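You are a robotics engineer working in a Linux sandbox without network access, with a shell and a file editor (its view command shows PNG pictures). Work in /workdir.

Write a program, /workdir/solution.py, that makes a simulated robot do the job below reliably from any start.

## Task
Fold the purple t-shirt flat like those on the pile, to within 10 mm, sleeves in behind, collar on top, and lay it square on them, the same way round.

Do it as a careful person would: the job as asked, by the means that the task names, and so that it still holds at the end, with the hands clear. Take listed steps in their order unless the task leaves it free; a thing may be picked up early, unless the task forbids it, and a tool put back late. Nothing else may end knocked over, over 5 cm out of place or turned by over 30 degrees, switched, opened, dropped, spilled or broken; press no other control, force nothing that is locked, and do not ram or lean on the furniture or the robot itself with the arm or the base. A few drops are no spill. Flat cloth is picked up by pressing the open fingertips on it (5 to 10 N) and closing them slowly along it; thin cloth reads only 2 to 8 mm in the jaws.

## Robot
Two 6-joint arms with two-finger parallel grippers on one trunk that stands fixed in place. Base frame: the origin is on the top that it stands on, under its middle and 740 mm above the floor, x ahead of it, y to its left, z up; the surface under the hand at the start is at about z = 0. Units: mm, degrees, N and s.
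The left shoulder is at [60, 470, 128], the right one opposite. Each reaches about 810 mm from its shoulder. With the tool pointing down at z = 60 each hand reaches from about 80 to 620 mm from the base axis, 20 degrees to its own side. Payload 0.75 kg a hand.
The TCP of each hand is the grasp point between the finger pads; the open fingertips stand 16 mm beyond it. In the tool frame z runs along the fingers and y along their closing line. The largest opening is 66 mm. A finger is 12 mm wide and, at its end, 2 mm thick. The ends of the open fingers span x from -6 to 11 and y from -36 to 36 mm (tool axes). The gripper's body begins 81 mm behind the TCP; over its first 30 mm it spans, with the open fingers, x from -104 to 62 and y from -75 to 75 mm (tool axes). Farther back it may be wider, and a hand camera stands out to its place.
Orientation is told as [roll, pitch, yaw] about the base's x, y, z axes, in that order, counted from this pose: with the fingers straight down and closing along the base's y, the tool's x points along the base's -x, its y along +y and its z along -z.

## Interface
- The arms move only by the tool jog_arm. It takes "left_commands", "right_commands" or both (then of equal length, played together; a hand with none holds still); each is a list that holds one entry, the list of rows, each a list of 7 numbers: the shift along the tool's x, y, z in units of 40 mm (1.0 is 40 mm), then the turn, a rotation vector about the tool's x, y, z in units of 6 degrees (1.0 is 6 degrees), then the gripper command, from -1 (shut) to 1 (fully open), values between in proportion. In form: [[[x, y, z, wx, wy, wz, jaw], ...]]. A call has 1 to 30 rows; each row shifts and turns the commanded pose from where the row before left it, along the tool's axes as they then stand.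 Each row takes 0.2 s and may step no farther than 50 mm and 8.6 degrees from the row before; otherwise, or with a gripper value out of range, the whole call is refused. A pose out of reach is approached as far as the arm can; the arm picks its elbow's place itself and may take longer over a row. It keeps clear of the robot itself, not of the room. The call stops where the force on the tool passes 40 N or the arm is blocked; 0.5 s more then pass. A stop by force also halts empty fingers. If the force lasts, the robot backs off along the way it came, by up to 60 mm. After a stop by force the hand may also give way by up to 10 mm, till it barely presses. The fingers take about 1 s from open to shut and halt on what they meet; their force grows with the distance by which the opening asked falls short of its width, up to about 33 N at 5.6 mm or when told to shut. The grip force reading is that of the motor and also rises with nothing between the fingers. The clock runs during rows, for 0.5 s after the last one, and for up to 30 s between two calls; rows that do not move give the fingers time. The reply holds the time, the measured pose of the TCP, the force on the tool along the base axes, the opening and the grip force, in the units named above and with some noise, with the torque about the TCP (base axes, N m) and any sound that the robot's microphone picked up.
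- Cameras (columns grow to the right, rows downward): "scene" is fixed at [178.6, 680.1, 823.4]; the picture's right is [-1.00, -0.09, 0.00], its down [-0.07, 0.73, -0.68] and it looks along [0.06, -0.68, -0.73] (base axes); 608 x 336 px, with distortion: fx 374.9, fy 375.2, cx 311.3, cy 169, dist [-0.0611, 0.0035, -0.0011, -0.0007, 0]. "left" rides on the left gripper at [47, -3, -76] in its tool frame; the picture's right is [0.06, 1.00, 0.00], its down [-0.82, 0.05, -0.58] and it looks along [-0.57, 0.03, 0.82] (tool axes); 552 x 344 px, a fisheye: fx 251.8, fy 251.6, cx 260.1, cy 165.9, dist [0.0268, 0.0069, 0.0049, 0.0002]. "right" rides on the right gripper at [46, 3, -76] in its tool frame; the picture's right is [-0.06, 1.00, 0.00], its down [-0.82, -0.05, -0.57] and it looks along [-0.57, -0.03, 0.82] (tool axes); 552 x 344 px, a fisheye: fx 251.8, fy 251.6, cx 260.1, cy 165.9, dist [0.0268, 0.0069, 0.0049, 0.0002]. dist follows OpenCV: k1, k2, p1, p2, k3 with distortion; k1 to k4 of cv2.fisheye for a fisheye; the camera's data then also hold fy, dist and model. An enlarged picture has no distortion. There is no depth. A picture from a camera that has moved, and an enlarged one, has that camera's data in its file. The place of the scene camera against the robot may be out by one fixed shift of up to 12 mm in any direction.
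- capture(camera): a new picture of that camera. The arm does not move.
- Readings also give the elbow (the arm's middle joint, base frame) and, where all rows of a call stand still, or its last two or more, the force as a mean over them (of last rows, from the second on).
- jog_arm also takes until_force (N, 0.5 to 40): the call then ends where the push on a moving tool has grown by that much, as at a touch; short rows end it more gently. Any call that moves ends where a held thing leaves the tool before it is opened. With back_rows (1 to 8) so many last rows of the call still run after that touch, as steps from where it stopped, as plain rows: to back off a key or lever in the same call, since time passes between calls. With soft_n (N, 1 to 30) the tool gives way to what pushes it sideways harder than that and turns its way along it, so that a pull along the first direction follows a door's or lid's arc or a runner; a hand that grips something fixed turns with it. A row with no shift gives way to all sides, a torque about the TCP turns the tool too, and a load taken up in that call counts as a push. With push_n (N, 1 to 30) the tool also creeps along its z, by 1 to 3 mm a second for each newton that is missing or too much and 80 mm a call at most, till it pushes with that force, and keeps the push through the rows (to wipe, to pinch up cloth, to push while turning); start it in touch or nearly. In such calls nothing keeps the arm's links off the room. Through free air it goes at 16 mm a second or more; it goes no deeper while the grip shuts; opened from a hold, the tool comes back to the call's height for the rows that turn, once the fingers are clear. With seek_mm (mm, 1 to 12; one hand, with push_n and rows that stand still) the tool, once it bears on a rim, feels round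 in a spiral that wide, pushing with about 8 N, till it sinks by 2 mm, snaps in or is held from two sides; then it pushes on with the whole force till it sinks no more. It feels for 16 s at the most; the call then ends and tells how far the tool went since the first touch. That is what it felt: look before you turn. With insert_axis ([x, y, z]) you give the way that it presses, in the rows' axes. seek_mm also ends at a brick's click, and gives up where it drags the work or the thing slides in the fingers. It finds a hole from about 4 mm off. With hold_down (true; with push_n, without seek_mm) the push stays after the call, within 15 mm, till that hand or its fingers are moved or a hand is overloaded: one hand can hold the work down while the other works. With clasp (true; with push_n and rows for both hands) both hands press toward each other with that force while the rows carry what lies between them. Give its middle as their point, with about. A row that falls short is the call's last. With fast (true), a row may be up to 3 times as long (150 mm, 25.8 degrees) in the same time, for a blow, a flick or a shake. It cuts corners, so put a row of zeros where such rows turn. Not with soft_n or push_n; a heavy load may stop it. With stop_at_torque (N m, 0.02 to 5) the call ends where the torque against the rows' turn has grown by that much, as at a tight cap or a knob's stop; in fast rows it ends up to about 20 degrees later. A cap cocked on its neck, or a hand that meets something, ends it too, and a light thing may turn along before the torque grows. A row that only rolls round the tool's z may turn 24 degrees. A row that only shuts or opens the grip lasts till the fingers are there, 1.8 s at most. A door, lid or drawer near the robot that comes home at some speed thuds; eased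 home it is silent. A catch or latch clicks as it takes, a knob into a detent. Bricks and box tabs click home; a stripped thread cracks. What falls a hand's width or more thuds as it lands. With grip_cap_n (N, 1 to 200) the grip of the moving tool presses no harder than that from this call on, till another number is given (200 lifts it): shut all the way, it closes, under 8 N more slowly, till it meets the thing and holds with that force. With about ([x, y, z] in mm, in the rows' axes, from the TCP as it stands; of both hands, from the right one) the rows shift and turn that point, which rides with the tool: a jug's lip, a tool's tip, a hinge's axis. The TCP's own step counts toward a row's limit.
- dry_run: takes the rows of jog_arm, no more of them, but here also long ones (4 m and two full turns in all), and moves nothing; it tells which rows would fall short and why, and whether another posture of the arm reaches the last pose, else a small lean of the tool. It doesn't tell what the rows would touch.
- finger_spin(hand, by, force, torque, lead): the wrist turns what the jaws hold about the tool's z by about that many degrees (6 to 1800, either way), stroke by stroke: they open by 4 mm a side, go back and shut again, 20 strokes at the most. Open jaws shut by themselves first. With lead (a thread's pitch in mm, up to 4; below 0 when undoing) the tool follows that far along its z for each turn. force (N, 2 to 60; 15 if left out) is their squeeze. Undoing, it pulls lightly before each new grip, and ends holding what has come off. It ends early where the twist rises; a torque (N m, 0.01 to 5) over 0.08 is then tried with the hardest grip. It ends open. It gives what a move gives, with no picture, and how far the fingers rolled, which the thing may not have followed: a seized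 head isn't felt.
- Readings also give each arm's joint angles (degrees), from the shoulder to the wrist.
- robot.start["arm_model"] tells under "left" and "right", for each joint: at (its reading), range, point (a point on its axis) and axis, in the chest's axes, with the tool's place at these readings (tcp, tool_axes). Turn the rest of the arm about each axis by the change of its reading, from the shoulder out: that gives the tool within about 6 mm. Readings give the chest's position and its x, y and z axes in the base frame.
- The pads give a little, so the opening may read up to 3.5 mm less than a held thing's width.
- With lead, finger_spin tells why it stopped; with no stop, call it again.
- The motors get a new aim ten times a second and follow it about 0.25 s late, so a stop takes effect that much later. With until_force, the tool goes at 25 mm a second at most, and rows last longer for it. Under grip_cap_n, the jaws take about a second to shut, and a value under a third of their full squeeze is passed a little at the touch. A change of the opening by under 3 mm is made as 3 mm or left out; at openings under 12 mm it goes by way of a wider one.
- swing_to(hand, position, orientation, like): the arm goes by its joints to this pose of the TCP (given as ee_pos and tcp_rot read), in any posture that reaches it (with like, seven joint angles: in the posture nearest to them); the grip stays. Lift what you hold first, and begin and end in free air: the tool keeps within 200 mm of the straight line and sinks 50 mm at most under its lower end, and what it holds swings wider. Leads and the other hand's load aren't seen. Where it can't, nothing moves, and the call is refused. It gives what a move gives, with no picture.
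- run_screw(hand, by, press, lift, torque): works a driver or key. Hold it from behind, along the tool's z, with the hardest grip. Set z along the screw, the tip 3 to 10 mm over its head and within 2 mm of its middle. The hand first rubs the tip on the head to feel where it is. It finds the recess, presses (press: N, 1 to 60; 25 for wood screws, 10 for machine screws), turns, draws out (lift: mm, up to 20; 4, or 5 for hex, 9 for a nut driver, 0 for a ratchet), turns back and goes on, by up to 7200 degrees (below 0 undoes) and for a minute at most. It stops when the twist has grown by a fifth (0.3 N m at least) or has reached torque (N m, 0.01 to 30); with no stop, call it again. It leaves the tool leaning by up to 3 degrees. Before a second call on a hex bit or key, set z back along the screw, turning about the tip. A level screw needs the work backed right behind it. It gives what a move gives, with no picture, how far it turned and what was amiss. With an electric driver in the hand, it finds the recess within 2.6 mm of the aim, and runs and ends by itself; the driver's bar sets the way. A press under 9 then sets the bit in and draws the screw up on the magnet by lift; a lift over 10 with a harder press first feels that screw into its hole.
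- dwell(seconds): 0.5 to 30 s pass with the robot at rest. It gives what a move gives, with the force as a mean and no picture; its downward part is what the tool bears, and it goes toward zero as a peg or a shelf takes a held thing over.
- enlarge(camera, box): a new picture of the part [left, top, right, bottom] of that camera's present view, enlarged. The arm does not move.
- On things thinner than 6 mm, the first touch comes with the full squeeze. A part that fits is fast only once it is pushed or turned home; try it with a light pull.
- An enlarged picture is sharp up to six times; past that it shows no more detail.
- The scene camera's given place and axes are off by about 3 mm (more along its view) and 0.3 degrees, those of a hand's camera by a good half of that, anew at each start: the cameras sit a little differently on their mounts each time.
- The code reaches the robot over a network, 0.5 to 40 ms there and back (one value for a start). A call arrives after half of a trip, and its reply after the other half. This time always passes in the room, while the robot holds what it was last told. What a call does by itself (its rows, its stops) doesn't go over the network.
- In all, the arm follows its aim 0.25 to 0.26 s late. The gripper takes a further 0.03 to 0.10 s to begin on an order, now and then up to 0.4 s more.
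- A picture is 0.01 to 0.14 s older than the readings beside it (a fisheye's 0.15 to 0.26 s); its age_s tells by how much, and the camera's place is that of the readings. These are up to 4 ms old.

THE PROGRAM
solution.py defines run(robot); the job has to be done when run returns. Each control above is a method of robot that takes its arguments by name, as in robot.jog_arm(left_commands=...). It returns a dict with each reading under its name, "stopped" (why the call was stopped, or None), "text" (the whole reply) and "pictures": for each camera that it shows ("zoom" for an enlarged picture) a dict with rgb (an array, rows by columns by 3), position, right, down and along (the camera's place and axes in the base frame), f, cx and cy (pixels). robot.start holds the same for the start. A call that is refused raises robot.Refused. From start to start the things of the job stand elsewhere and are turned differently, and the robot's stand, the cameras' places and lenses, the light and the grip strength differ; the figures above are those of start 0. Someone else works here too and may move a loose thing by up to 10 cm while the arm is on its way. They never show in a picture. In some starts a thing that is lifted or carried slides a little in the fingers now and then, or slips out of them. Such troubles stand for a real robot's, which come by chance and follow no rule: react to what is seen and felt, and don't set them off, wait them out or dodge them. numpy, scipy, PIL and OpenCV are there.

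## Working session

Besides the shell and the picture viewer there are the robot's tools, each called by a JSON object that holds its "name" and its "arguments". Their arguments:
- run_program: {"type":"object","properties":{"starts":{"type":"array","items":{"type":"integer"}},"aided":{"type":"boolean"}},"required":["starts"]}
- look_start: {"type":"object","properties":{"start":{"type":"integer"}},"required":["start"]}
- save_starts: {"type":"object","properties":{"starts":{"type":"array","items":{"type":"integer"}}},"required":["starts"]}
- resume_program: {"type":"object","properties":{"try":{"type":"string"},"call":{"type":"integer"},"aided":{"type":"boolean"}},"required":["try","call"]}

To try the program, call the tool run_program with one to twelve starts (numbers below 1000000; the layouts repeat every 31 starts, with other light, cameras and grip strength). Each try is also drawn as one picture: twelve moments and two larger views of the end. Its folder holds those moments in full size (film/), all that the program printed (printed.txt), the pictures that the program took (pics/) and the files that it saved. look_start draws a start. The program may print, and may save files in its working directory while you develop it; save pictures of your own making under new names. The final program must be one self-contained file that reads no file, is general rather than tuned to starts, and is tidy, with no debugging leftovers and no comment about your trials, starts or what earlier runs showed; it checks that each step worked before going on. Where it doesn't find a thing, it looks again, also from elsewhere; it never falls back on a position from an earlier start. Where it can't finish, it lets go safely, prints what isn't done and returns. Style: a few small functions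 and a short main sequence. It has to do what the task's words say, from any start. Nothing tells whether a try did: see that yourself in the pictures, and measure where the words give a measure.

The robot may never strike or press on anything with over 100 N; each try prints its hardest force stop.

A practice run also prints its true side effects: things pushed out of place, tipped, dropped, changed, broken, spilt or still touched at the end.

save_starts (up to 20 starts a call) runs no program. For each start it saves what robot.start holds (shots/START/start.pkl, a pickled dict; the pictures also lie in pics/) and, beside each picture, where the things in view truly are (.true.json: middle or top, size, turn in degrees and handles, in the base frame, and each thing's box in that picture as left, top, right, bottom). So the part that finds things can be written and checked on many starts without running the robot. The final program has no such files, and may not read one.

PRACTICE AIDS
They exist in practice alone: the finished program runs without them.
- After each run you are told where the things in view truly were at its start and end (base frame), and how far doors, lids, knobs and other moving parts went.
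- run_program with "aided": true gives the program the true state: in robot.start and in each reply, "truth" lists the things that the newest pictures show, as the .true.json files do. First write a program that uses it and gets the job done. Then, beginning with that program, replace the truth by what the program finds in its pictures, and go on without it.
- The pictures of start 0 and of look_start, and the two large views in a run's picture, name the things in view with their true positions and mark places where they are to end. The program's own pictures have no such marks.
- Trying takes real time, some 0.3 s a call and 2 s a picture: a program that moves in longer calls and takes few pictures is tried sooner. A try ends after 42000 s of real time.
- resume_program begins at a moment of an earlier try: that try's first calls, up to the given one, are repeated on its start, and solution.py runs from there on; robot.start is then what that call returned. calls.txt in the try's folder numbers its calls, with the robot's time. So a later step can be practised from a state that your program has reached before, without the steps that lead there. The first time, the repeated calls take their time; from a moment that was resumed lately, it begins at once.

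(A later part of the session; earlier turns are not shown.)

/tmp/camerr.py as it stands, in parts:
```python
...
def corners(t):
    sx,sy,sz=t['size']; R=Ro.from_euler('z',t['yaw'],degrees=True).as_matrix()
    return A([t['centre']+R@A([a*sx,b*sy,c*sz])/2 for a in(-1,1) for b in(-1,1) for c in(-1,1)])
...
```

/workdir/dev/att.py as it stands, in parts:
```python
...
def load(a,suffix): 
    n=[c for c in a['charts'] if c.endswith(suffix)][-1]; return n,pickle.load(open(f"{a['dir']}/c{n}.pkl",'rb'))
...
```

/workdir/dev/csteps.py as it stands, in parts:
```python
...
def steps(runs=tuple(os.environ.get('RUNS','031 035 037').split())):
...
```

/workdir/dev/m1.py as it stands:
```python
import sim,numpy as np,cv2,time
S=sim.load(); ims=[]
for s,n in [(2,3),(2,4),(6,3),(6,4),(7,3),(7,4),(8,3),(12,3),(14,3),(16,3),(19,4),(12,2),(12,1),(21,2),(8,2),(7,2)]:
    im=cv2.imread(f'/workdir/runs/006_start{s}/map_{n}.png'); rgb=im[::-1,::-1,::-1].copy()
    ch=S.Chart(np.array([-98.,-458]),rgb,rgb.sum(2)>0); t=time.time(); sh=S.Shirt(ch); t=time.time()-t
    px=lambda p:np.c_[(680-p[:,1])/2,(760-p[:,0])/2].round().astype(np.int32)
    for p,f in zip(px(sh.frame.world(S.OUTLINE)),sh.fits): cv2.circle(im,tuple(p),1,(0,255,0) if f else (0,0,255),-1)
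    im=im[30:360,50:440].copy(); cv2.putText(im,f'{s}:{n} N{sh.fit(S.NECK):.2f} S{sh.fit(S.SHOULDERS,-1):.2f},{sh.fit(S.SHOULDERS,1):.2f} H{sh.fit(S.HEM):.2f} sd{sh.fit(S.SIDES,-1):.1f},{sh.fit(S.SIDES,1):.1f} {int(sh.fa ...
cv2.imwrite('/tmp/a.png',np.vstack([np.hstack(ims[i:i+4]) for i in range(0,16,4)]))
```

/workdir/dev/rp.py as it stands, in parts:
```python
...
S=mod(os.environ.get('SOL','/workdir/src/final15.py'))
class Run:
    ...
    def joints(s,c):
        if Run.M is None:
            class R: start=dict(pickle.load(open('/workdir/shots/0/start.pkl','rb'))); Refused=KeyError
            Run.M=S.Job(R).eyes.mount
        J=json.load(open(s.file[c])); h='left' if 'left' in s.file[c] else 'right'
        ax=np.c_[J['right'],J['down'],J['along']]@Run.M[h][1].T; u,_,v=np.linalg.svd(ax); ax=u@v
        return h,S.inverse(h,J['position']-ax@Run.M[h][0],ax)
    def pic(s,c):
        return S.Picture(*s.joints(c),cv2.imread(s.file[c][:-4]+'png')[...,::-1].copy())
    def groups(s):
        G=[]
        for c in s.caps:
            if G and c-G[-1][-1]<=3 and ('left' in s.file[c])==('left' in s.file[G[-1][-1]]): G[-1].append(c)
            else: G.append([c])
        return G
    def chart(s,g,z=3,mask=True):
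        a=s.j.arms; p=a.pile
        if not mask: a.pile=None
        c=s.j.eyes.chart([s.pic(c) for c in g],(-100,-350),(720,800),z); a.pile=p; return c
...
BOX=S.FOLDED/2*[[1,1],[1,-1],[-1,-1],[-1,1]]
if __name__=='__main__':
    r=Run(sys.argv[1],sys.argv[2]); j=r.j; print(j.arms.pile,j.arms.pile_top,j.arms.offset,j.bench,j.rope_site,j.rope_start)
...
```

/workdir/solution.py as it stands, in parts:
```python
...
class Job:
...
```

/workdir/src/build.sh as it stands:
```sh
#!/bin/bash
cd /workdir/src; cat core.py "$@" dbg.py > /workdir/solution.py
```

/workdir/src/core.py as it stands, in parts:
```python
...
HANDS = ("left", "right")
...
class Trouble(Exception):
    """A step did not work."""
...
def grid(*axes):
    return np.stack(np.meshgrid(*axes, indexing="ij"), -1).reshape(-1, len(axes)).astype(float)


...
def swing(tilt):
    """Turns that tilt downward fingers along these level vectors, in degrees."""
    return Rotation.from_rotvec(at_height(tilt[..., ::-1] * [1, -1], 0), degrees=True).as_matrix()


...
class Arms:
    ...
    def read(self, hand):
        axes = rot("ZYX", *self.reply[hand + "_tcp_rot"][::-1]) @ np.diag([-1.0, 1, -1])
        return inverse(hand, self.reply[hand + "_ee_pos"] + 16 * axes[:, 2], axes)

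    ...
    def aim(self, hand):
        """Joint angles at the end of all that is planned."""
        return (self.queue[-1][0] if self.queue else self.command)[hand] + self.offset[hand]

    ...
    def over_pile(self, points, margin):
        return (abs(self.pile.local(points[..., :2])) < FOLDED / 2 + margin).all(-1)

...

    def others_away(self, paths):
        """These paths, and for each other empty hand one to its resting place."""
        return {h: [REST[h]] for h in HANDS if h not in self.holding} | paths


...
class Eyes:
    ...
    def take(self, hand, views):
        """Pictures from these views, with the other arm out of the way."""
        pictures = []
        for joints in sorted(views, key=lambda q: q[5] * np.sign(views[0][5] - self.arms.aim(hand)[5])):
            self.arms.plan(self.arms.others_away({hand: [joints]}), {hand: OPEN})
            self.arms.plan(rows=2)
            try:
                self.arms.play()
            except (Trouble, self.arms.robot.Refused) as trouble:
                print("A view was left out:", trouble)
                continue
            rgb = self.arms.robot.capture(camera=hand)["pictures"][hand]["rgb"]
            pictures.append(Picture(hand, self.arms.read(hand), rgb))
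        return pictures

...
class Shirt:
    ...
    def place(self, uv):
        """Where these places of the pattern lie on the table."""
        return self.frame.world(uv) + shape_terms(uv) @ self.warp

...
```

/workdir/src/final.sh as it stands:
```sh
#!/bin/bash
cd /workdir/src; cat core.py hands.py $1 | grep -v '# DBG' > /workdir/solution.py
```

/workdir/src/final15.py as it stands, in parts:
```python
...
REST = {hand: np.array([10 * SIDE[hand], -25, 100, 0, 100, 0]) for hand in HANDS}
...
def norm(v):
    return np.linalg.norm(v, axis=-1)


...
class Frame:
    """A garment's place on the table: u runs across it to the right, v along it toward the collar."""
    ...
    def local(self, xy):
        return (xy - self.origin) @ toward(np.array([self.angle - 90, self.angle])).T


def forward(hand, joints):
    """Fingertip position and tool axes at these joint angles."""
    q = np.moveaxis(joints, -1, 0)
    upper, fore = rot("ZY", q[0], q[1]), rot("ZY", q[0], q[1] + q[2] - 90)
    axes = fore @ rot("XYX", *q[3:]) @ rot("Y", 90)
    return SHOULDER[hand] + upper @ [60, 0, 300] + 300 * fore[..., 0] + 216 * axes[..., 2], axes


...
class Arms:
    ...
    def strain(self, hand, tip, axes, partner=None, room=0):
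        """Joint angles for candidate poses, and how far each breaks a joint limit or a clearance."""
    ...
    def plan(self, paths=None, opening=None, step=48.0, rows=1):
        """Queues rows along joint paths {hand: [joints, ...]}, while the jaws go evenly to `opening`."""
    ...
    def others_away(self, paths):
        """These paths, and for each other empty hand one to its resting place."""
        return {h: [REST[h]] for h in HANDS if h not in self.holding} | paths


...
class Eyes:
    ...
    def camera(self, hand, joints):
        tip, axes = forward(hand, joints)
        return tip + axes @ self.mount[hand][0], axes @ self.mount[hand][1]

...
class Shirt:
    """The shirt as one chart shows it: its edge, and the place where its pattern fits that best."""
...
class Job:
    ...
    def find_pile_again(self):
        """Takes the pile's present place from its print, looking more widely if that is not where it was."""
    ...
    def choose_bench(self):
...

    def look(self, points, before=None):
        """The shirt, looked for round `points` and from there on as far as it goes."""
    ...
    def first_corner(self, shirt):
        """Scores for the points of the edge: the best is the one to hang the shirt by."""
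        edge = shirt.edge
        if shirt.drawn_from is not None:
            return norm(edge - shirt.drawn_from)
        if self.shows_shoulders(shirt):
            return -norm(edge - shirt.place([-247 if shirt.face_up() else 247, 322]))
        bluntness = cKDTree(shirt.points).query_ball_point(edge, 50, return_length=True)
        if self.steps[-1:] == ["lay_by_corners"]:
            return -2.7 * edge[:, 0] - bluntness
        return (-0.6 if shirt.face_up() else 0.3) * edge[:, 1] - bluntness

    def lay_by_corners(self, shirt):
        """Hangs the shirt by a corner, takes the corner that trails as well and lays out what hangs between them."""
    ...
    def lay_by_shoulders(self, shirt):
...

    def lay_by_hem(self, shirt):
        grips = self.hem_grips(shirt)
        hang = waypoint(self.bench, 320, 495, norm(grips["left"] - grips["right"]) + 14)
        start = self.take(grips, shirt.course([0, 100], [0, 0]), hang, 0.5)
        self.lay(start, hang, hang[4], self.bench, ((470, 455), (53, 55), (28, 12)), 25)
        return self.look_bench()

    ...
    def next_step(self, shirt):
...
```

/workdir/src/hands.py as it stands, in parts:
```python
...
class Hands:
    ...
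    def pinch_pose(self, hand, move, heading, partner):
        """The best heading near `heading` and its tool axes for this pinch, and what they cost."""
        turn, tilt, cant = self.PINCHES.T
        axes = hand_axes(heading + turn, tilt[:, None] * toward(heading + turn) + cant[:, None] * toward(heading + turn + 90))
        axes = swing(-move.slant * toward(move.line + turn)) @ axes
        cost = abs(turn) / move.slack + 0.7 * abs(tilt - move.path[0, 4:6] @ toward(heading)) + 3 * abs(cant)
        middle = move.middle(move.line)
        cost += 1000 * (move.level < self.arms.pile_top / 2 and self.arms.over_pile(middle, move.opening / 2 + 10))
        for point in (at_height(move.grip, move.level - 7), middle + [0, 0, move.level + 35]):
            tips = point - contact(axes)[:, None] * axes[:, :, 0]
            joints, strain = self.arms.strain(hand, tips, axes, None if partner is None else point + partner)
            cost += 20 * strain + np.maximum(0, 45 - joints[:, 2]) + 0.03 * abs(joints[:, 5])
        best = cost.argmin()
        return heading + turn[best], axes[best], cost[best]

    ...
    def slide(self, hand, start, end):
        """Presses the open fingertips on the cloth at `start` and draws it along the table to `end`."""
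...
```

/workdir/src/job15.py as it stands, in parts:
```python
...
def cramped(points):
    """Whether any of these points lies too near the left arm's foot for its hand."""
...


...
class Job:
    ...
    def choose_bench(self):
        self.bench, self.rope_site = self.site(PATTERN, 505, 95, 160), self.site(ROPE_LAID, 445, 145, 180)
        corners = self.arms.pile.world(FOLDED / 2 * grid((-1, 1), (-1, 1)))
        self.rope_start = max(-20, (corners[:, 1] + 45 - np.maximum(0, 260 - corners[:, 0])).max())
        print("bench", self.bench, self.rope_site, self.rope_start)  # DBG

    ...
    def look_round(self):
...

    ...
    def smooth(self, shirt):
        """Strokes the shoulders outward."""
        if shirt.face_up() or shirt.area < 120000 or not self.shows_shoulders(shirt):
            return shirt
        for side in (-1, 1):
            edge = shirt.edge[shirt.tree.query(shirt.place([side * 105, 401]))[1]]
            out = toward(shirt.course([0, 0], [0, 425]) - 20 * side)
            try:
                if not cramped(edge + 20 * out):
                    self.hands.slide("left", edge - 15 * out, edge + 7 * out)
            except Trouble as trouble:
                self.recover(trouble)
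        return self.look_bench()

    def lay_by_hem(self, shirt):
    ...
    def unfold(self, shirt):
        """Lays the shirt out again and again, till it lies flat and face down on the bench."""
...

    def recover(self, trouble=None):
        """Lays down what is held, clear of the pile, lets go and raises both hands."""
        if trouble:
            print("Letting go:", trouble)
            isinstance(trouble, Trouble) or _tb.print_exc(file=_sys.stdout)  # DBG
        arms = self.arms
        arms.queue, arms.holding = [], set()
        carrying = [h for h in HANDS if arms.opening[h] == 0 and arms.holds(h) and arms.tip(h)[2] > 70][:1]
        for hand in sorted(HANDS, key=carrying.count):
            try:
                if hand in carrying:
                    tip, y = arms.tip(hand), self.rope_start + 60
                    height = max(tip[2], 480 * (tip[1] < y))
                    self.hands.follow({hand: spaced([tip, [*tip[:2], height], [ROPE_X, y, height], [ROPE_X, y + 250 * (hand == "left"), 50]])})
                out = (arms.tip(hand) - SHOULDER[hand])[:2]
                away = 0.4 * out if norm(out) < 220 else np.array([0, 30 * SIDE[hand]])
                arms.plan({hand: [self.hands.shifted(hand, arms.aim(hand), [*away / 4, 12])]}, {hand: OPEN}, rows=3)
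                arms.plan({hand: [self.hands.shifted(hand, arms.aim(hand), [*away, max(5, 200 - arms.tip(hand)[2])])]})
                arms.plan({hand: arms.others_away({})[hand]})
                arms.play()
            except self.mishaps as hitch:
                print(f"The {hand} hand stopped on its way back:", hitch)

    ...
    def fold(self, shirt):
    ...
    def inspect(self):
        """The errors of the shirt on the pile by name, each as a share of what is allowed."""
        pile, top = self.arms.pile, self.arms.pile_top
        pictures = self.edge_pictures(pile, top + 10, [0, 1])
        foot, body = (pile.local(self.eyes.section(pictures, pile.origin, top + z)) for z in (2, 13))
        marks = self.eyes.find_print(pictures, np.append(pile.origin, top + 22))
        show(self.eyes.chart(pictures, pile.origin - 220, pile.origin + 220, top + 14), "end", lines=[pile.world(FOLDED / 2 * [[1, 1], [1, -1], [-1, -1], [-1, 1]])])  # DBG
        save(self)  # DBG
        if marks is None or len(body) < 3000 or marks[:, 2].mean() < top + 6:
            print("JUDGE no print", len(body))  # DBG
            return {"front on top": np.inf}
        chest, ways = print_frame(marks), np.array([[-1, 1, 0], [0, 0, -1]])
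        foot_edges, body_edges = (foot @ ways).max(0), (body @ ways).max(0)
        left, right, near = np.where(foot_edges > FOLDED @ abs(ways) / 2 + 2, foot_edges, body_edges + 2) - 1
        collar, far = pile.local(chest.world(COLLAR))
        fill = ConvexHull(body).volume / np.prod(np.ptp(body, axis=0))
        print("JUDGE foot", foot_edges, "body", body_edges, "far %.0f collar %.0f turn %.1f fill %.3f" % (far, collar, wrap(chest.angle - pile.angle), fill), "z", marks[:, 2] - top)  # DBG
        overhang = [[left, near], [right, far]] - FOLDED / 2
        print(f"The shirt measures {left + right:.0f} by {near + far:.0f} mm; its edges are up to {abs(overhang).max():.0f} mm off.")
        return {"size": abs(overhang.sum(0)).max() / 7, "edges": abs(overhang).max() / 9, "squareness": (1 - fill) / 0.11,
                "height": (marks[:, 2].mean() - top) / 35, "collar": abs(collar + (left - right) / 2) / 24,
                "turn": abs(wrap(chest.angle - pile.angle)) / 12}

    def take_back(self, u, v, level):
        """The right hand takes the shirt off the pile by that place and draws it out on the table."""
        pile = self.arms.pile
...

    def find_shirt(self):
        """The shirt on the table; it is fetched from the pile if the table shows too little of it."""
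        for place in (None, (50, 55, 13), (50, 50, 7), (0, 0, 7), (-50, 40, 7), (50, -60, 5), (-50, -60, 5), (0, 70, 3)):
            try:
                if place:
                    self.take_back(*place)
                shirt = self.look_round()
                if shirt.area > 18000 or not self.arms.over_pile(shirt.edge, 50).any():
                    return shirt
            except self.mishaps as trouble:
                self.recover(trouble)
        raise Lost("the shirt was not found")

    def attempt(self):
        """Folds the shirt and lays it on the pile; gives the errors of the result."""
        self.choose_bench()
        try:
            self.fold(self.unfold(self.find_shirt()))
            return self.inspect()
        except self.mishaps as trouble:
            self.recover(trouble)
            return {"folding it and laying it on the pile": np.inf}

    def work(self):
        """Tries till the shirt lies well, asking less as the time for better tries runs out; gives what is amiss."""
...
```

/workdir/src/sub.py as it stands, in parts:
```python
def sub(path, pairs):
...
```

View /tmp/a.png

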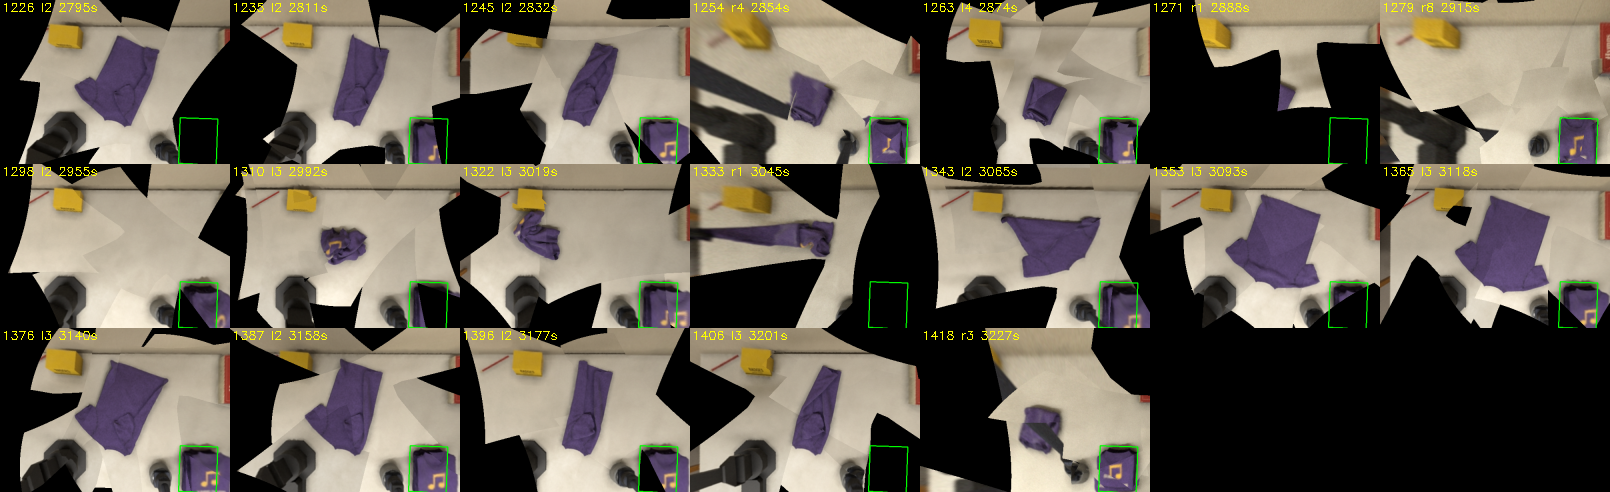

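```bash
cd /workdir/dev; cat > t39.py <<'E'
from rp import *
import traceback
def mock(r,groups):
    j=r.j; a=j.arms; log=[]; it=iter(groups)
    a.command={h:S.REST[h]-a.offset[h] for h in S.HANDS}; a.read=lambda h:a.command[h]; a.holds=lambda h:True
    a.reply=dict(a.reply,left_finger_gap=8,right_finger_gap=8)
    def play():
        q,a.queue=a.queue,[]
        if q: log.append(('<'.join(f.name for f in traceback.extract_stack()[-2:-7:-1]),q)); a.command,a.opening=q[-1]
    a.play=play
    def take(h,v):
        g=next(it); P=[r.pic(c) for c in g]
        for p in P: a.plan(a.others_away({p.hand:[p.joints+a.offset[p.hand]]}),{p.hand:66}); a.play()
        return P
    j.eyes.take=take
    j.look=lambda pts,before=None:S.Shirt(j.eyes.chart(take('left',0),(-100,-350),(720,800),3),before)
    return log
def body(r,h,q,op):
    tip,ax=S.forward(h,q); pts=[[x,s*(op/2+y),-z] for z,y in((0,2),(20,12),(40,24),(60,34),(80,42)) for s in(-1,1) for x in(-6,11)]
    P=tip+np.vstack([pts,S.HAND_RIM])@ax.T
    return np.vstack([P,r.j.eyes.camera(h,q)[0]])
def gap(r,P):
    a=r.j.arms; d=np.c_[abs(a.pile.local(P[:,:2]))-S.FOLDED/2,P[:,2]-62]; return S.norm(np.maximum(d,0))+np.minimum(d.max(1),0)
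def report(r,log):
    for name,q in log:
        for h in S.HANDS:
            B=np.array([body(r,h,x[h]+r.j.arms.offset[h],o[h]) for x,o in q]); G=np.array([gap(r,b) for b in B]); i=np.unravel_index(G.argmin(),G.shape)
            if G.min()<30: print('  ',name,h,'gap %.0f'%G.min(),'row',i[0],'/',len(q),'pt',i[1],B[i],'tip',B[i[0],0])
if __name__=='__main__':
  for first,pile in((121,(238,-73,-13)),(321,(242,-58,-23)),(428,(242,-58,-23))):
    r=Run('039','110'); j=r.j; G=[g for g in r.groups() if g[0]>=first]; log=mock(r,G)
    if first>121: j.arms.pile=S.Frame(np.array(pile[:2],float),pile[2]); j.choose_bench()
    print(first,j.bench,j.rope_site,j.rope_start)
    sh=j.look(0); j.steps=['lay_by_corners' if first==428 else 'lay_by_hem']
    sh=j.lay_by_corners(sh); j.steps.append('lay_by_corners'); print(j.next_step(sh).__name__); j.smooth=lambda s:s; j.lay_by_shoulders(sh)
    report(r,log)
E
time python3 t39.py; grep -h -E "^(Sun|Sat|Mon|END|ERRORS)" ../runs/03[2-4]*/log.txt | cut -c1-30,140-; for d in ../runs/03[2-4]*; do grep -h "^#" $d/log.txt | sed -n '1p;$p' | cut -c1-70; done
```

```text
121 Frame(origin=array([505., 190.]), angle=160) Frame(origin=array([445., 240.]), angle=180) 33.288164081630605
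lay_by_shoulders
   touch<pinch<lay_by_corners<<module> right gap 10 row 20 / 21 pt 8 [318.8   4.9  72. ] tip [328.8  29.2  34.6]
   touch<pinch<lay_by_corners<<module> right gap -3 row 2 / 3 pt 12 [314.7  -6.7  58.7] tip [328.8  29.2   2.6]
   pinch<lay_by_corners<<module> right gap -10 row 0 / 8 pt 12 [314.7  -6.7  47. ] tip [328.8  29.2  -9. ]
   run<follow<lay<lay_by_corners<<module> right gap 20 row 10 / 12 pt 5 [389.   -9.1  74.4] tip [406.8 -17.7  54.5]
   rise<release<lay<lay_by_corners<<module> right gap 26 row 0 / 8 pt 13 [391.2 -24.   78.3] tip [428.1 -20.3  18.8]
   run<follow<lay<lay_by_shoulders<<module> right gap 30 row 19 / 20 pt 26 [142.8  46.3  90.5] tip [127.2 149.3  19.7]
321 Frame(origin=array([505., 210.]), angle=160) Frame(origin=array([445., 250.]), angle=180) 32.25270878520939
lay_by_shoulders
   touch<pinch<lay_by_corners<<module> right gap 21 row 2 / 3 pt 27 [324.1  32.5  56. ] tip [412.4 133.6  11.7]
   pinch<lay_by_corners<<module> right gap 21 row 0 / 8 pt 27 [324.1  32.5  43.4] tip [412.4 133.6  -1. ]
   run<follow<lay<lay_by_corners<<module> right gap 22 row 10 / 13 pt 3 [384.8   6.6  70.5] tip [392.5  22.   73.4]
   rise<release<lay<lay_by_corners<<module> right gap 28 row 0 / 7 pt 15 [386.5  10.1  74.3] tip [443.6  24.9  23.9]
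428 Frame(origin=array([505., 210.]), angle=160) Frame(origin=array([445., 250.]), angle=180) 32.25270878520939
lay_by_shoulders
   touch<pinch<carry<drag_out<lay_by_corners left gap 26 row 2 / 3 pt 12 [400.5   4.2  64. ] tip [430.7  16.3   4.3]
   pinch<carry<drag_out<lay_by_corners<<module> left gap 22 row 0 / 8 pt 16 [392.7   1.5  72.6] tip [430.7  16.3  -6.9]
   touch<pinch<lay_by_corners<<module> right gap 9 row 20 / 21 pt 8 [313.7  14.7  71.1] tip [323.2  40.3  34.6]
   touch<pinch<lay_by_corners<<module> right gap -5 row 2 / 3 pt 12 [309.8   2.4  57.4] tip [323.2  40.3   2.6]
   pinch<lay_by_corners<<module> right gap -12 row 0 / 8 pt 12 [309.8   2.4  45.7] tip [323.2  40.3  -9.1]
   run<follow<stretch<lay<lay_by_corners right gap 30 row 0 / 11 pt 22 [377.1 -68.   88.2] tip [353.6  63.7  33.7]
   run<follow<lay<lay_by_corners<<module> right gap 10 row 10 / 13 pt 0 [389.3  -8.4  66.7] tip [389.3  -8.4  66.7]
   rise<release<lay<lay_by_corners<<module> right gap 14 row 2 / 7 pt 13 [388.2 -15.1  75. ] tip [424.2 -11.2  15. ]
Sun Jan  3 08:15:28 2027
ERRORS {'front': inf}
END Sun Jan  3 08:18:39 2027
Sun Jan  3 08:20:46 2027
ERRORS {'width': 1.11, 'length
END Sun Jan  3 08:24:14 2027
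Sun Jan  3 08:56:13 2027
ERRORS {'width': 1.1, 'length'
END Sun Jan  3 09:01:45 2027
#1 take<edge_pictures<find_package<transfer t=483.7 dt=6.9 real=4 | l 
#39 take<edge_pictures<inspect t=550.7 dt=3.8 real=2 | r p=[179, -341,
#1 take<edge_pictures<find_package<transfer t=483.5 dt=6.7 real=4 | l 
#39 take<edge_pictures<inspect t=550.8 dt=3.8 real=2 | r p=[180, -341,
#1 take<edge_pictures<find_package<transfer t=347.4 dt=6.5 real=4 | l 
#90 take<edge_pictures<inspect t=498.0 dt=3.0 real=2 | r p=[343, -300,
real	0m8.901s
user	0m11.022s
sys	0m0.096s
```

```bash
cd /workdir/dev; cat > t40.py <<'E'
from t39 import *
def transfer(run,n,first,verbose=True):
    r=Run(run,n); j=r.j; G=r.groups(); k=[g[0] for g in G].index(first)
    log=mock(r,[G[k-6],G[k-1]]+G[k:])
    sh=j.look(0); sh=j.look(0,sh); j.find_pile_again(); log.clear(); j.transfer(sh)
    return r,log
if __name__=='__main__':
  r=Run('039','104'); G=r.groups()
  F=[G[i][0] for i in range(len(G)-2) if r.joints(G[i][0])[0]=='right' and len(G[i+1])==4 and len(G[i+2])==1]
  for f in F:
    c=G[[g[0] for g in G].index(f)+2][0]; print(f,[round(r.calls[k][0]-r.calls[k-1][0],1) for k in range(c+1,c+11)])
  r,log=transfer('039','104',1254); a=r.j.arms
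  for name,q in log[-4:]:
    print(name,len(q))
    for x,o in q[1::2]:
        s=''
        for h in S.HANDS:
            t,ax=S.forward(h,x[h]+a.offset[h]); s+=f"{t.round()} z{(ax[:,2]*100).round()} q{x[h].round()} s{a.strain(h,t,ax[None])[1][0]:.0f} | ".replace('.','')
        print(s)
E
python3 t40.py; cat dry.py | head -30; cat ../src/x10.py
```

```text
153 [6.2, 1.3, 2.2, 4.5, 5.3, 4.7, 6.7, 3.8, 3.9, 6.1]
345 [2.7, 1.2, 2.1, 3.0, 1.1, 1.2, 3.0, 2.1, 3.5, 0.0]
526 [5.8, 1.3, 2.2, 4.7, 4.4, 4.5, 6.7, 3.7, 3.9, 2.6]
672 [5.5, 1.3, 2.1, 4.5, 4.9, 2.9, 5.4, 0.0, 1.9, 0.0]
890 [5.5, 1.7, 2.1, 4.5, 4.4, 4.6, 6.8, 3.6, 4.0, 3.5]
1109 [5.1, 1.1, 2.1, 4.6, 4.4, 4.6, 6.8, 3.5, 3.9, 3.5]
1254 [6.3, 1.3, 2.2, 4.5, 4.7, 2.8, 5.2, 0.0, 3.3, 0.0]
pinch<transfer<transfer<<module> 8
[311 209  20] z[-62  -8 -78] q[ -32   31   92  -22   88 -101] s0 | [264 102  23] z[-20  68 -71] q[ 60  38  82  52  40 -28] s0 | 
[304 211  14] z[-62  -8 -78] q[ -33   30   94  -23   86 -100] s0 | [258 106  17] z[-20  68 -71] q[ 61  39  82  53  39 -29] s0 | 
[297 214   7] z[-62  -8 -78] q[ -33   30   97  -23   84 -100] s0 | [251 109  10] z[-20  68 -71] q[ 61  40  82  54  37 -29] s0 | 
[293 216   4] z[-62  -8 -78] q[-33  30  98 -23  83 -99] s0 | [248 111   7] z[-20  68 -71] q[ 62  40  82  54  37 -29] s0 | 
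run<follow<transfer<transfer<<module> 18
[284 220  42] z[-55 -12 -83] q[-33  20 103 -23  81 -96] s0 | [239 116  60] z[-15  67 -73] q[ 64  34  81  42  37 -28] s0 | 
[267 227 110] z[-50 -26 -82] q[-31   7 108 -27  84 -93] s0 | [224 120 130] z[-12  66 -74] q[ 67  29  76  31  44 -18] s0 | 
[249 234 196] z[-28 -27 -92] q[ -36  -10  107  -21   86 -103] s0 | [203 125 214] z[ -1  66 -75] q[72 24 67 14 51 -1] s0 | 
[236 240 252] z[-25 -41 -88] q[ -32  -17  105  -27   91 -103] s0 | [190 129 262] z[ 13  55 -83] q[78 30 44 -3 72 12] s0 | 
[224 209 294] z[-13 -40 -91] q[ -42  -18   97  -21   89 -117] s0 | [179  94 309] z[ 14  59 -79] q[78 20 52 -3 71 10] s0 | 
[204 122 295] z[-13 -41 -90] q[ -57   -8   87  -18   84 -134] s0 | [171   5 305] z[ 13  54 -83] q[77  3 76 -3 68  4] s0 | 
[187  35 297] z[-13 -41 -90] q[ -66    5   70  -15   84 -149] s0 | [163 -87 301] z[ 13  53 -83] q[ 74 -15  96  -1  66  -4] s0 | 
[169 -54 299] z[ -3 -51 -86] q[ -75   16   57   -8   77 -161] s0 | [ 155 -178  298] z[ 13  53 -84] q[ 69 -31 109   2  70 -14] s0 | 
[ 153 -132  304] z[-13 -66 -74] q[ -75   28   43  -17   70 -166] s0 | [ 146 -259  295] z[ 13  53 -84] q[ 59 -45 117   8  77 -28] s0 | 
run<follow<transfer<transfer<<module> 19
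[ 113 -128  260] z[-12 -66 -74] q[ -80   21   61  -15   57 -167] s0 | [ 108 -255  247] z[  4  54 -84] q[ 68 -49 128   8  71 -19] s0 | 
[  49 -126  210] z[-25 -64 -72] q[ -85   20   74  -24   47 -165] s0 | [  48 -253  199] z[  1  52 -86] q[ 97 -50 137  -7  63  12] s0 | 
[  22 -132  181] z[-39 -52 -76] q[ -85   28   66  -30   57 -166] s0 | [  19 -256  166] z[ 15  46 -88] q[122 -43 140 -26  67  42] s0 | 
[   1 -129  162] z[-58 -36 -73] q[ -83   36   56  -40   71 -165] s0 | [  -5 -249  158] z[ 30  51 -80] q[140 -34 139 -40  72  64] s0 | 
[ -22 -127  140] z[-73 -24 -64] q[ -82   44   50  -49   78 -162] s0 | [ -27 -249  136] z[ 39  52 -76] q[147 -24 139 -44  74  76] s0 | 
[ -31 -127  131] z[-73 -21 -65] q[ -83   46   49  -49   79 -146] s0 | [ -36 -248  126] z[ 39  52 -76] q[148 -22 139 -44  73  78] s0 | 
[ -41 -126  121] z[-74 -18 -65] q[ -84   47   47  -48   81 -131] s0 | [ -45 -248  115] z[ 39  52 -76] q[149 -19 139 -45  72  81] s0 | 
[ -50 -125  111] z[-74 -14 -66] q[ -85   49   45  -48   82 -116] s0 | [ -53 -248  105] z[ 39  52 -76] q[151 -16 139 -45  70  84] s0 | 
[ -62 -124  105] z[-64 -14 -76] q[ -89   48   44  -39   80 -114] s9 | [ -65 -248   93] z[ 38  52 -77] q[152 -13 139 -45  69  87] s0 | 
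rise<release<transfer<transfer<<module> 19
[ -78 -124   99] z[-53 -14 -84] q[ -93   48   42  -31   80 -120] s3 | [ -81 -247   84] z[ 38  52 -77] q[153  -9 137 -45  68  89] s0 | 
[ -84 -124   99] z[-53 -13 -84] q[ -93   49   40  -31   80 -113] s6 | [ -87 -247   84] z[ 38  52 -77] q[154  -8 136 -45  68  90] s0 | 
[ -87 -124   99] z[-53 -13 -84] q[-93  49  40 -31  80 -99] s13 | [ -90 -247   84] z[ 38  52 -77] q[154  -7 135 -45  68  90] s0 | 
[ -90 -124   99] z[-53 -13 -84] q[-94  49  40 -30  80 -84] s14 | [ -93 -247   84] z[ 38  52 -77] q[155  -7 135 -45  69  90] s0 | 
[ -94 -124   99] z[-53 -13 -84] q[-94  49  40 -30  80 -69] s10 | [ -97 -247   84] z[ 38  52 -77] q[155  -6 134 -45  69  90] s0 | 
[-101 -124  101] z[-63 -10 -77] q[-93  52  37 -38  82 -57] s3 | [ -99 -246   92] z[ 38  52 -76] q[155  -7 133 -44  70  89] s0 | 
[-106 -125  114] z[-79  -5 -61] q[-90  57  32 -51  87 -48] s7 | [ -99 -246  108] z[ 38  52 -76] q[155  -9 131 -44  73  87] s0 | 
[-101 -124  133] z[-91  -1 -41] q[-87  62  27 -65  92 -39] s3 | [ -99 -246  122] z[ 38  52 -77] q[155 -10 130 -43  75  84] s0 | 
[ -96 -125  184] z[-97  -5 -24] q[-85  58  31 -75  92 -32] s0 | [-101 -245  169] z[ 38  52 -76] q[155 -14 124 -42  83  78] s0 | 
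"""dry.py START RUN CHART: run the resumed experiment on the kinematic stand-in"""
import sys,os,pickle,glob,numpy as np,sim,lib
from lib import A,Ro,R0,SH
n,run,ch=int(sys.argv[1]),sys.argv[2],sys.argv[3]
os.system(f'rm -rf /tmp/m_start{n}'); os.makedirs(f'/tmp/m_start{n}'); os.chdir(f'/tmp/m_start{n}')
os.environ['FLAT']='1'; S=sim.load(); m=sim.Sim(n,S); m.shapes=m.clip(*eval(os.environ.get("CLIP","-92,92")))
c=pickle.load(open(glob.glob(f'/workdir/runs/{run}_start{n}/c{ch}_*.pkl')[0],'rb')); d,a,_=pickle.load(open(f"/workdir/runs/{run}_start{n}/s{os.environ.get('CALL',c['call'])}.state",'rb'))
for h in SH:
    t,R=S.forward(h,a['command'][h]); m.P[h]=[t-16*R[:,2],R]; m.d[h]=a['offset'][h]
m.start=dict(m.jog_arm(),truth=m.start['truth']); m.start['pictures']=m.r['pictures']; S.run(m)


def job(robot):
    j = Job(robot); arms = j.arms; rng = np.random.default_rng(start_no()); data = []
    def pick(h, near=None):
        n = 3000
        if near is None:
            tips = np.column_stack([rng.uniform(180, 520, n), SIDE[h] * rng.uniform(-200, 350, n), rng.uniform(230, 380, n)])
            axes = hand_axes(rng.uniform(0, 360, n), rng.uniform(-65, 65, (n, 2)))
        else:
            tips, axes = forward(h, near + rng.normal(0, 1, (n, 6)) * [5, 5, 7, 10, 10, 10])
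        q, cost = arms.strain(h, tips, axes, room=30)
        ok = (cost == 0) & (tips[:, 2] > 200) & (q[:, 2] > 38) & (abs(q - arms.aim(h)).max(1) < 110)
        return q[ok][0] if ok.any() else arms.aim(h)
    for h in HANDS:
        for k in range(90):
            before = arms.read(h); old = arms.command[h]
            arms.plan(arms.others_away({h: [pick(h, None if k % 5 == 0 else arms.aim(h))]}), step=48 if k % 2 else 25)
            try:
                arms.play()
            except Exception as e:
                print("T", e); continue
            data.append((SIDE[h], *old, *arms.command[h], *before, *arms.read(h)))
    np.save("friction.npy", data)
```

```bash
cd /workdir/src; cp core.py core15.py; cp hands.py hands15.py; cp job15.py job16.py; python3 - <<'E'
from sub import sub
sub('core.py', [
('''    def others_away(self, paths):
        """These paths, and for each other empty hand one to its resting place."""
        return {h: [REST[h]] for h in HANDS if h not in self.holding} | paths
''','''    def route(self, hand, goal):
        """A joint path to `goal`; where the straight one is not free, the arm is drawn in for its swing."""
        start = self.aim(hand)
        strain = self.strain(hand, *forward(hand, np.linspace(start, goal, 25)), room=15)[1]
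        if strain.max() <= strain[0] + 3:
            return [goal]
        return [np.append(joints[0], REST[hand][1:]) for joints in (start, goal)] + [goal]

    def others_away(self, paths):
        """These paths, and for each other empty hand one to its resting place."""
        return {h: self.route(h, REST[h]) for h in HANDS if h not in self.holding} | paths
'''),
("self.arms.others_away({hand: [joints]})", "self.arms.others_away({hand: self.arms.route(hand, joints)})"),
])
sub('hands.py', [
('''        cost += 1000 * (move.level < self.arms.pile_top / 2 and self.arms.over_pile(middle, move.opening / 2 + 10))
''','''        if move.level < self.arms.pile_top / 2:
            knuckles = middle + grid([2], np.array([-1, 1]) * (move.opening / 2 + 34), [-60]) @ np.swapaxes(axes, 1, 2)
            cost += 1000 * self.arms.over_pile(middle, move.opening / 2 + 10) + 50 * self.arms.over_pile(knuckles, 14).any(1)
'''),
])
sub('job16.py', [
("max(-20, (corners[:, 1] + 45 - np.maximum(0, 260 - corners[:, 0])).max())", "(corners[:, 1] + 45 - np.maximum(0, 260 - corners[:, 0])).max().clip(-20, 45)"),
('''            try:
                if not cramped(edge + 20 * out):
                    self.hands.slide("left", edge - 15 * out, edge + 7 * out)
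            except Trouble as trouble:
                self.recover(trouble)
''','''            if not cramped(edge + 20 * out):
                self.safely(self.hands.slide, "left", edge - 15 * out, edge + 7 * out)
'''),
('''    def recover(self, trouble=None):''','''    def safely(self, step, *what):
        """The step's result; after a mishap the hands let go, and it is None."""
        try:
            return step(*what)
        except self.mishaps as trouble:
            self.recover(trouble)

    def recover(self, trouble=None):'''),
('''            try:
                if place:
                    self.take_back(*place)
                shirt = self.look_round()
                if shirt.area > 18000 or not self.arms.over_pile(shirt.edge, 50).any():
                    return shirt
            except self.mishaps as trouble:
                self.recover(trouble)
''','''            if place:
                self.safely(self.take_back, *place)
            shirt = self.safely(self.look_round)
            if shirt and (shirt.area > 18000 or not self.arms.over_pile(shirt.edge, 50).any()):
                return shirt
'''),
('''        try:
            self.fold(self.unfold(self.find_shirt()))
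            return self.inspect()
        except self.mishaps as trouble:
            self.recover(trouble)
            return {"folding it and laying it on the pile": np.inf}
''','''        self.safely(lambda: self.fold(self.unfold(self.find_shirt())))
        return self.safely(self.inspect) or {"folding it and laying it on the pile": np.inf}
'''),
('''marks[:, 2].mean() < top + 6:''','''marks[:, 2].mean() < top + 11:'''),
('''            return {"front on top": np.inf}''','''            raise Trouble("the shirt does not lie face up on the pile")'''),
])
E
python3 - <<'E'
import re,glob,numpy as np
D=[];Z=[]
for f in glob.glob('/workdir/runs/03[57]*/log.txt'):
    t=open(f).read(); z=[np.mean(list(map(float,m.split()))) for m in re.findall(r'^pile Frame.*?\)\) \[([^\]]*)\]',t,re.M)]
    D+=[x-z[0]-3 for x in z[1:]]; Z+=[np.mean(list(map(float,m.split()))) for m in re.findall(r'^JUDGE foot.* z \[([^\]]*)\]',t,re.M)]
print('bare',len(D),np.round([min(D),np.mean(D),max(D)],1),'laid',len(Z),np.round(sorted(Z)[:4],1))
E
./build.sh hands.py job16.py m1.py; cd ../dev; (for n in 11 17 19; do python3 sim.py $n >/tmp/s$n.txt 2>&1; done &  for n in 21 20 3; do python3 sim.py $n >/tmp/s$n.txt 2>&1; done; wait); for n in 11 17 19 21 20 3; do echo == $n; cat /tmp/s$n.txt | cut -c1-150|head -4; grep -E "Letting|Attempt|Error|measures" /tmp/m_start$n/log.txt | cut -c1-120 | head -8; grep "^#" /tmp/m_start$n/log.txt | tail -1 | cut -c1-60; done
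```

```text
bare 42 [-4.8 -3.  -1.1] laid 40 [22.  23.  25.3 25.6]
== 11
{'left': array([ 0. ,  0. ,  0. , -3. , -0. ,  0.8]), 'right': array([ 0. ,  0. ,  0. , -3.8, -2.8,  3.4])}
Letting go: the shirt does not lie face up on the pile
Attempt 1, errors as shares of what is allowed: {'folding it and laying it on the pile': inf}
Letting go: the shirt is not in view
    if 'take_back' in L: raise TimeoutError('done')
TimeoutError: done
#238 carry<drag_out<take_back t=396.3 dt=0.9 real=0 | r p=[3
== 17
{'left': array([ 0. ,  0. ,  0. ,  2.8, -2.7,  0.5]), 'right': array([ 0. ,  0. ,  0. , -1.1, -2.3, -0.9])}
Letting go: the shirt does not lie face up on the pile
Attempt 1, errors as shares of what is allowed: {'folding it and laying it on the pile': inf}
Letting go: the shirt is not in view
    if 'take_back' in L: raise TimeoutError('done')
TimeoutError: done
#237 carry<drag_out<take_back t=393.6 dt=0.9 real=0 | r p=[3
== 19
{'left': array([ 0. ,  0. ,  0. , -0.6,  3.4, -1.8]), 'right': array([ 0. ,  0. ,  0. , -3.5, -1.5,  1.7])}
Letting go: the cloth is out of reach
Letting go: the cloth is out of reach
Letting go: the shirt does not lie face up on the pile
Attempt 1, errors as shares of what is allowed: {'folding it and laying it on the pile': inf}
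Letting go: the shirt is not in view
    if 'take_back' in L: raise TimeoutError('done')
TimeoutError: done
#235 carry<drag_out<take_back t=393.7 dt=0.9 real=0 | r p=[3
== 21
{'left': array([0. , 0. , 0. , 2.2, 0.8, 1.7]), 'right': array([ 0. ,  0. ,  0. , -3.3,  1. ,  3.8])}
Letting go: the shirt does not lie face up on the pile
Attempt 1, errors as shares of what is allowed: {'folding it and laying it on the pile': inf}
Letting go: the shirt is not in view
    if 'take_back' in L: raise TimeoutError('done')
TimeoutError: done
#240 carry<drag_out<take_back t=417.4 dt=0.9 real=0 | r p=[3
== 20
{'left': array([ 0. ,  0. ,  0. , -1.8, -0.3, -3. ]), 'right': array([ 0. ,  0. ,  0. ,  0.2, -0.7, -3.4])}
Letting go: the shirt does not lie face up on the pile
Attempt 1, errors as shares of what is allowed: {'folding it and laying it on the pile': inf}
Letting go: the shirt is not in view
    if 'take_back' in L: raise TimeoutError('done')
TimeoutError: done
#233 carry<drag_out<take_back t=392.9 dt=0.7 real=0 | r p=[3
== 3
{'left': array([ 0. ,  0. ,  0. , -3.3, -2.1,  2.4]), 'right': array([ 0. ,  0. ,  0. ,  0.7, -3.2, -0.5])}
Letting go: the shirt does not lie face up on the pile
Attempt 1, errors as shares of what is allowed: {'folding it and laying it on the pile': inf}
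Letting go: the shirt is not in view
    if 'take_back' in L: raise TimeoutError('done')
TimeoutError: done
#232 carry<drag_out<take_back t=396.5 dt=0.9 real=0 | r p=[3
```

```bash
cd /workdir/src; cat core.py hands.py job16.py | grep -v '# DBG' > final16.py; cd ../dev; export SOL=/workdir/src/final16.py; python3 t39.py | grep -v "gap [23]"; cat > t41.py <<'E'
from t40 import *
out=[]
for f in (153,526,890,1109,1254):
    r,log=transfer('039','104',f); out.append([q for n,q in log[-3:]])
pickle.dump((out,r.j.arms.offset,(r.j.arms.pile.origin,r.j.arms.pile.angle)),open('/workdir/dev/tr104.pkl','wb'))
for n in ('104','110','105','111'):
    r=Run('039',n); a=r.j.arms; k=0; tot=0; worse=0; prev=None
    for c in r.caps[:330]:
        h,q=r.joints(c); pairs=[(q,S.REST[h])]+([(prev[1],q)] if prev and prev[0]==h and c-prev[2]<4 else [(S.REST[h],q)]); prev=(h,q,c)
        for s,g in pairs:
            a.command[h]=s-a.offset[h]; p=a.route(h,g); tot+=1
            if len(p)>1:
                k+=1; st=lambda P:a.strain(h,*S.forward(h,np.vstack([np.linspace(x,y,25) for x,y in zip(P,P[1:])])))[1].max()
                worse+=st([s]+p)>1; (st([s]+p)>1 or st([s,g])>25) and print('  ',c,h,s.round(),g.round(),round(st([s,g])),round(st([s]+p)))
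    print(n,k,tot,worse)
E
python3 t41.py | tail -40; cat > ../src/x11.py <<'E'


def job(robot):
    j = Job(robot); a = j.arms
    out, a.offset, pile = _pickle.load(open('/workdir/dev/tr104.pkl', 'rb')); a.pile, a.pile_top = Frame(*pile), 61; j.choose_bench()
    for q in ([66, -13, 88, -17, 98, -112], [151, 20, 78, -67, 114, -114]):
        a.plan(a.others_away({"right": a.route("right", np.array(q, float))})); j.safely(a.play)
    a.plan(a.others_away({})); j.safely(a.play); print("back", a.read("right"))
    for up, down, rel in out[:3]:
        a.plan({h: [up[8][0][h] + a.offset[h]] for h in HANDS}, dict.fromkeys(HANDS, 0)); j.safely(a.play)
        for name, q in (("up", up[9:]), ("down", down), ("release", rel)):
            print(name); a.queue = list(q); j.safely(a.play)
        j.recover()
_run = None
E
cd ../src; ./build.sh hands.py job16.py x11.py; cat >> ../solution.py <<'E'
_run = run
def run(robot):
    _run(robot); raise SystemError("probe only")
E
```

```text
121 Frame(origin=array([505., 190.]), angle=160) Frame(origin=array([445., 240.]), angle=180) 33.288164081630605
lay_by_shoulders
   touch<pinch<lay_by_corners<<module> right gap 17 row 2 / 3 pt 15 [292.7  27.8  61.9] tip [382.2  71.2   5.3]
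   pinch<lay_by_corners<<module> right gap 14 row 0 / 8 pt 19 [285.4  23.3  70.1] tip [382.2  71.2  -6.3]
   run<follow<lay<lay_by_corners<<module> right gap 14 row 12 / 13 pt 14 [380.3 -23.6  72. ] tip [419.4  -4.2  17.4]
   rise<release<lay<lay_by_corners<<module> right gap 14 row 0 / 7 pt 14 [380.5 -26.2  71.4] tip [428.   -1.4  18. ]
321 Frame(origin=array([505., 210.]), angle=160) Frame(origin=array([445., 250.]), angle=180) 32.25270878520939
lay_by_shoulders
428 Frame(origin=array([505., 210.]), angle=160) Frame(origin=array([445., 250.]), angle=180) 32.25270878520939
lay_by_shoulders
   touch<pinch<lay_by_corners<<module> right gap 19 row 2 / 3 pt 15 [285.   47.1  61.9] tip [379.3  78.7   5.3]
   pinch<lay_by_corners<<module> right gap 15 row 0 / 8 pt 19 [277.1  43.5  70. ] tip [379.3  78.7  -6.4]
   run<follow<lay<lay_by_corners<<module> right gap 18 row 10 / 13 pt 3 [382.4  -7.4  78.1] tip [380.4   9.9  79.8]
   rise<release<lay<lay_by_corners<<module> right gap 17 row 2 / 7 pt 14 [390.3 -15.   77.8] tip [453.1  16.4  22.8]
104 0 660 0
110 0 660 0
   31 right [ -4.  -7.  85.  32. 113. 133.] [-92. -54. 103. 109. 128. 133.] 17 17
105 1 652 1
111 1 252 0
```

{"name": "run_program", "arguments": {"starts": [104], "aided": true}}

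```text
start 104: the program crashed; ended at 103 s after 31 calls; force stops 0; side effects: none; picture: runs/040_start104/film.png
truly, at the start (base frame, mm): purple choir t-shirt middle [75.0, 132.0, 30.0], its own corners (two of the hem, then the upper outer ends) [[47.0, 156.0, 2.0], [77.0, 206.0, 2.0], [46.0, 178.0, 23.0], [107.0, 119.0, 1.0]], the middle of its top edge [130.0, 179.0, 3.0], 20% lying open; music book middle [457.0, -453.0, 24.0], turned -1.0 degrees; music book middle [458.0, -453.0, 8.0], turned -1.0 degrees; stock box middle [530.0, 450.0, 28.0], turned -95.0 degrees; pencil middle [545.0, 630.0, 3.0], turned -60.0 degrees
truly, at the end (base frame, mm): purple choir t-shirt middle [75.0, 132.0, 30.0], its own corners (two of the hem, then the upper outer ends) [[47.0, 156.0, 2.0], [77.0, 206.0, 2.0], [46.0, 178.0, 23.0], [107.0, 119.0, 1.0]], the middle of its top edge [130.0, 179.0, 3.0], 20% lying open; music book middle [457.0, -453.0, 24.0], turned -1.0 degrees; music book middle [458.0, -453.0, 8.0], turned -1.0 degrees; stock box middle [530.0, 450.0, 28.0], turned -95.0 degrees; pencil middle [545.0, 630.0, 3.0], turned -60.0 degrees
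Traceback (most recent call last):
  File "solution.py", line 1411, in run
    _run(robot); raise SystemError("probe only")
                 ^^^^^^^^^^^^^^^^^^^^^^^^^^^^^^^
SystemError: probe only
```

```bash
cd /workdir; cp src/final15.py solution.py; cut -c1-400 runs/040_start104/log.txt | sed -E 's/F=\[[^]]*\] gap=[0-9.]+//g'
```

```text
Mon Jan  4 10:22:58 2027
bench Frame(origin=array([505.,  95.]), angle=160) Frame(origin=array([445., 145.]), angle=180) -20.0
#1 safely t=4.9 dt=4.9 real=3 | l p=[295, 514, 307]  | r p=[243, -220, 314] 
#2 safely t=11.5 dt=6.6 real=4 | r p=[-141, -257, 279] 
#3 safely t=14.0 dt=2.5 real=2 | r p=[-177, -144, 280] 
#4 safely t=20.6 dt=6.6 real=4 | r p=[248, -328, 302] 
#5 safely t=22.3 dt=1.7 real=1 | r p=[288, -516, 302] 
back [ -9.6 -25.2 100.5  -2.2 100.2   1.4]
#6 safely t=26.0 dt=3.7 real=2 | l p=[240, 248, 311]  | r p=[212, 119, 314] 
up
#7 safely t=28.6 dt=2.6 real=2 | l p=[157, -132, 311]  | r p=[146, -264, 302] 
down
#8 safely t=33.9 dt=5.3 real=3 | l p=[-53, -128, 91]  | r p=[-76, -248, 92] 
release
#9 safely t=37.8 dt=3.9 real=3 | l p=[-80, -130, 186]  | r p=[-107, -245, 212] 
#10 recover t=42.9 dt=5.1 real=3 | l p=[295, 513, 308] 
#11 recover t=47.2 dt=4.3 real=3 | r p=[286, -517, 301] 
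#12 safely t=51.1 dt=3.9 real=3 | l p=[237, 270, 300]  | r p=[187, 134, 288] 
up
#13 safely t=53.6 dt=2.5 real=2 | l p=[158, -122, 307]  | r p=[147, -273, 306] 
down
#14 safely t=58.3 dt=4.7 real=3 | l p=[-49, -118, 100]  | r p=[-61, -255, 108]  left hand out of reach, approached as far as the arm can: row 21 (row 21: the arm would meet the robot's body; short by 14.0 mm and 4.0 degrees)
Letting go: a pose was out of reach
#15 recover<safely t=64.3 dt=6.0 real=4 | l p=[298, 514, 302] 
#16 recover<safely t=69.1 dt=4.8 real=3 | r p=[285, -516, 290] 
release
Letting go: row 1 steps farther than a row can; nothing moved
Traceback (most recent call last):
  File "solution.py", line 1081, in safely
    return step(*what)
  File "solution.py", line 211, in play
    self.reply = self.robot.jog_arm(**{hand + "_commands": [self.rows(hand, states)] for hand in moving})
                 ~~~~~~~~~~~~~~~~~~^^^^^^^^^^^^^^^^^^^^^^^^^^^^^^^^^^^^^^^^^^^^^^^^^^^^^^^^^^^^^^^^^^^^^^
  File "solution.py", line 1322, in call
    t = _time.time(); r = getattr(s.robot, name)(**k); s.n += 1
                          ~~~~~~~~~~~~~~~~~~~~~~^^^^^
Refused: row 1 steps farther than a row can; nothing moved
#17 recover<safely t=70.6 dt=1.5 real=1 | l p=[298, 518, 301] 
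#18 recover<safely t=72.3 dt=1.7 real=1 | r p=[289, -518, 297] 
#19 recover t=73.8 dt=1.5 real=1 | l p=[298, 518, 300] 
#20 recover t=75.3 dt=1.5 real=1 | r p=[289, -518, 296] 
#21 safely t=79.0 dt=3.7 real=2 | l p=[243, 238, 303]  | r p=[186, 100, 297] 
up
#22 safely t=81.4 dt=2.4 real=2 | l p=[161, -120, 329]  | r p=[150, -269, 306] 
down
#23 safely t=85.9 dt=4.5 real=3 | l p=[-47, -123, 124]  | r p=[-64, -252, 114]  left hand out of reach, approached as far as the arm can: row 20 (row 20: the arm would meet the robot's body; short by 19.0 mm and 8.0 degrees)
Letting go: a pose was out of reach
#24 recover<safely t=92.0 dt=6.1 real=4 | l p=[294, 514, 297] 
#25 recover<safely t=96.5 dt=4.5 real=3 | r p=[285, -516, 294] 
release
Letting go: row 1 steps farther than a row can; nothing moved
Traceback (most recent call last):
  File "solution.py", line 1081, in safely
    return step(*what)
  File "solution.py", line 211, in play
    self.reply = self.robot.jog_arm(**{hand + "_commands": [self.rows(hand, states)] for hand in moving})
                 ~~~~~~~~~~~~~~~~~~^^^^^^^^^^^^^^^^^^^^^^^^^^^^^^^^^^^^^^^^^^^^^^^^^^^^^^^^^^^^^^^^^^^^^^
  File "solution.py", line 1322, in call
    t = _time.time(); r = getattr(s.robot, name)(**k); s.n += 1
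                          ~~~~~~~~~~~~~~~~~~~~~~^^^^^
Refused: row 1 steps farther than a row can; nothing moved
#26 recover<safely t=98.0 dt=1.5 real=1 | l p=[295, 519, 300] 
#27 recover<safely t=99.5 dt=1.5 real=1 | r p=[289, -517, 297] 
#28 recover t=101.0 dt=1.5 real=1 | l p=[295, 519, 299] 
#29 recover t=102.5 dt=1.5 real=1 | r p=[288, -518, 297] 
END Mon Jan  4 10:24:05 2027
```

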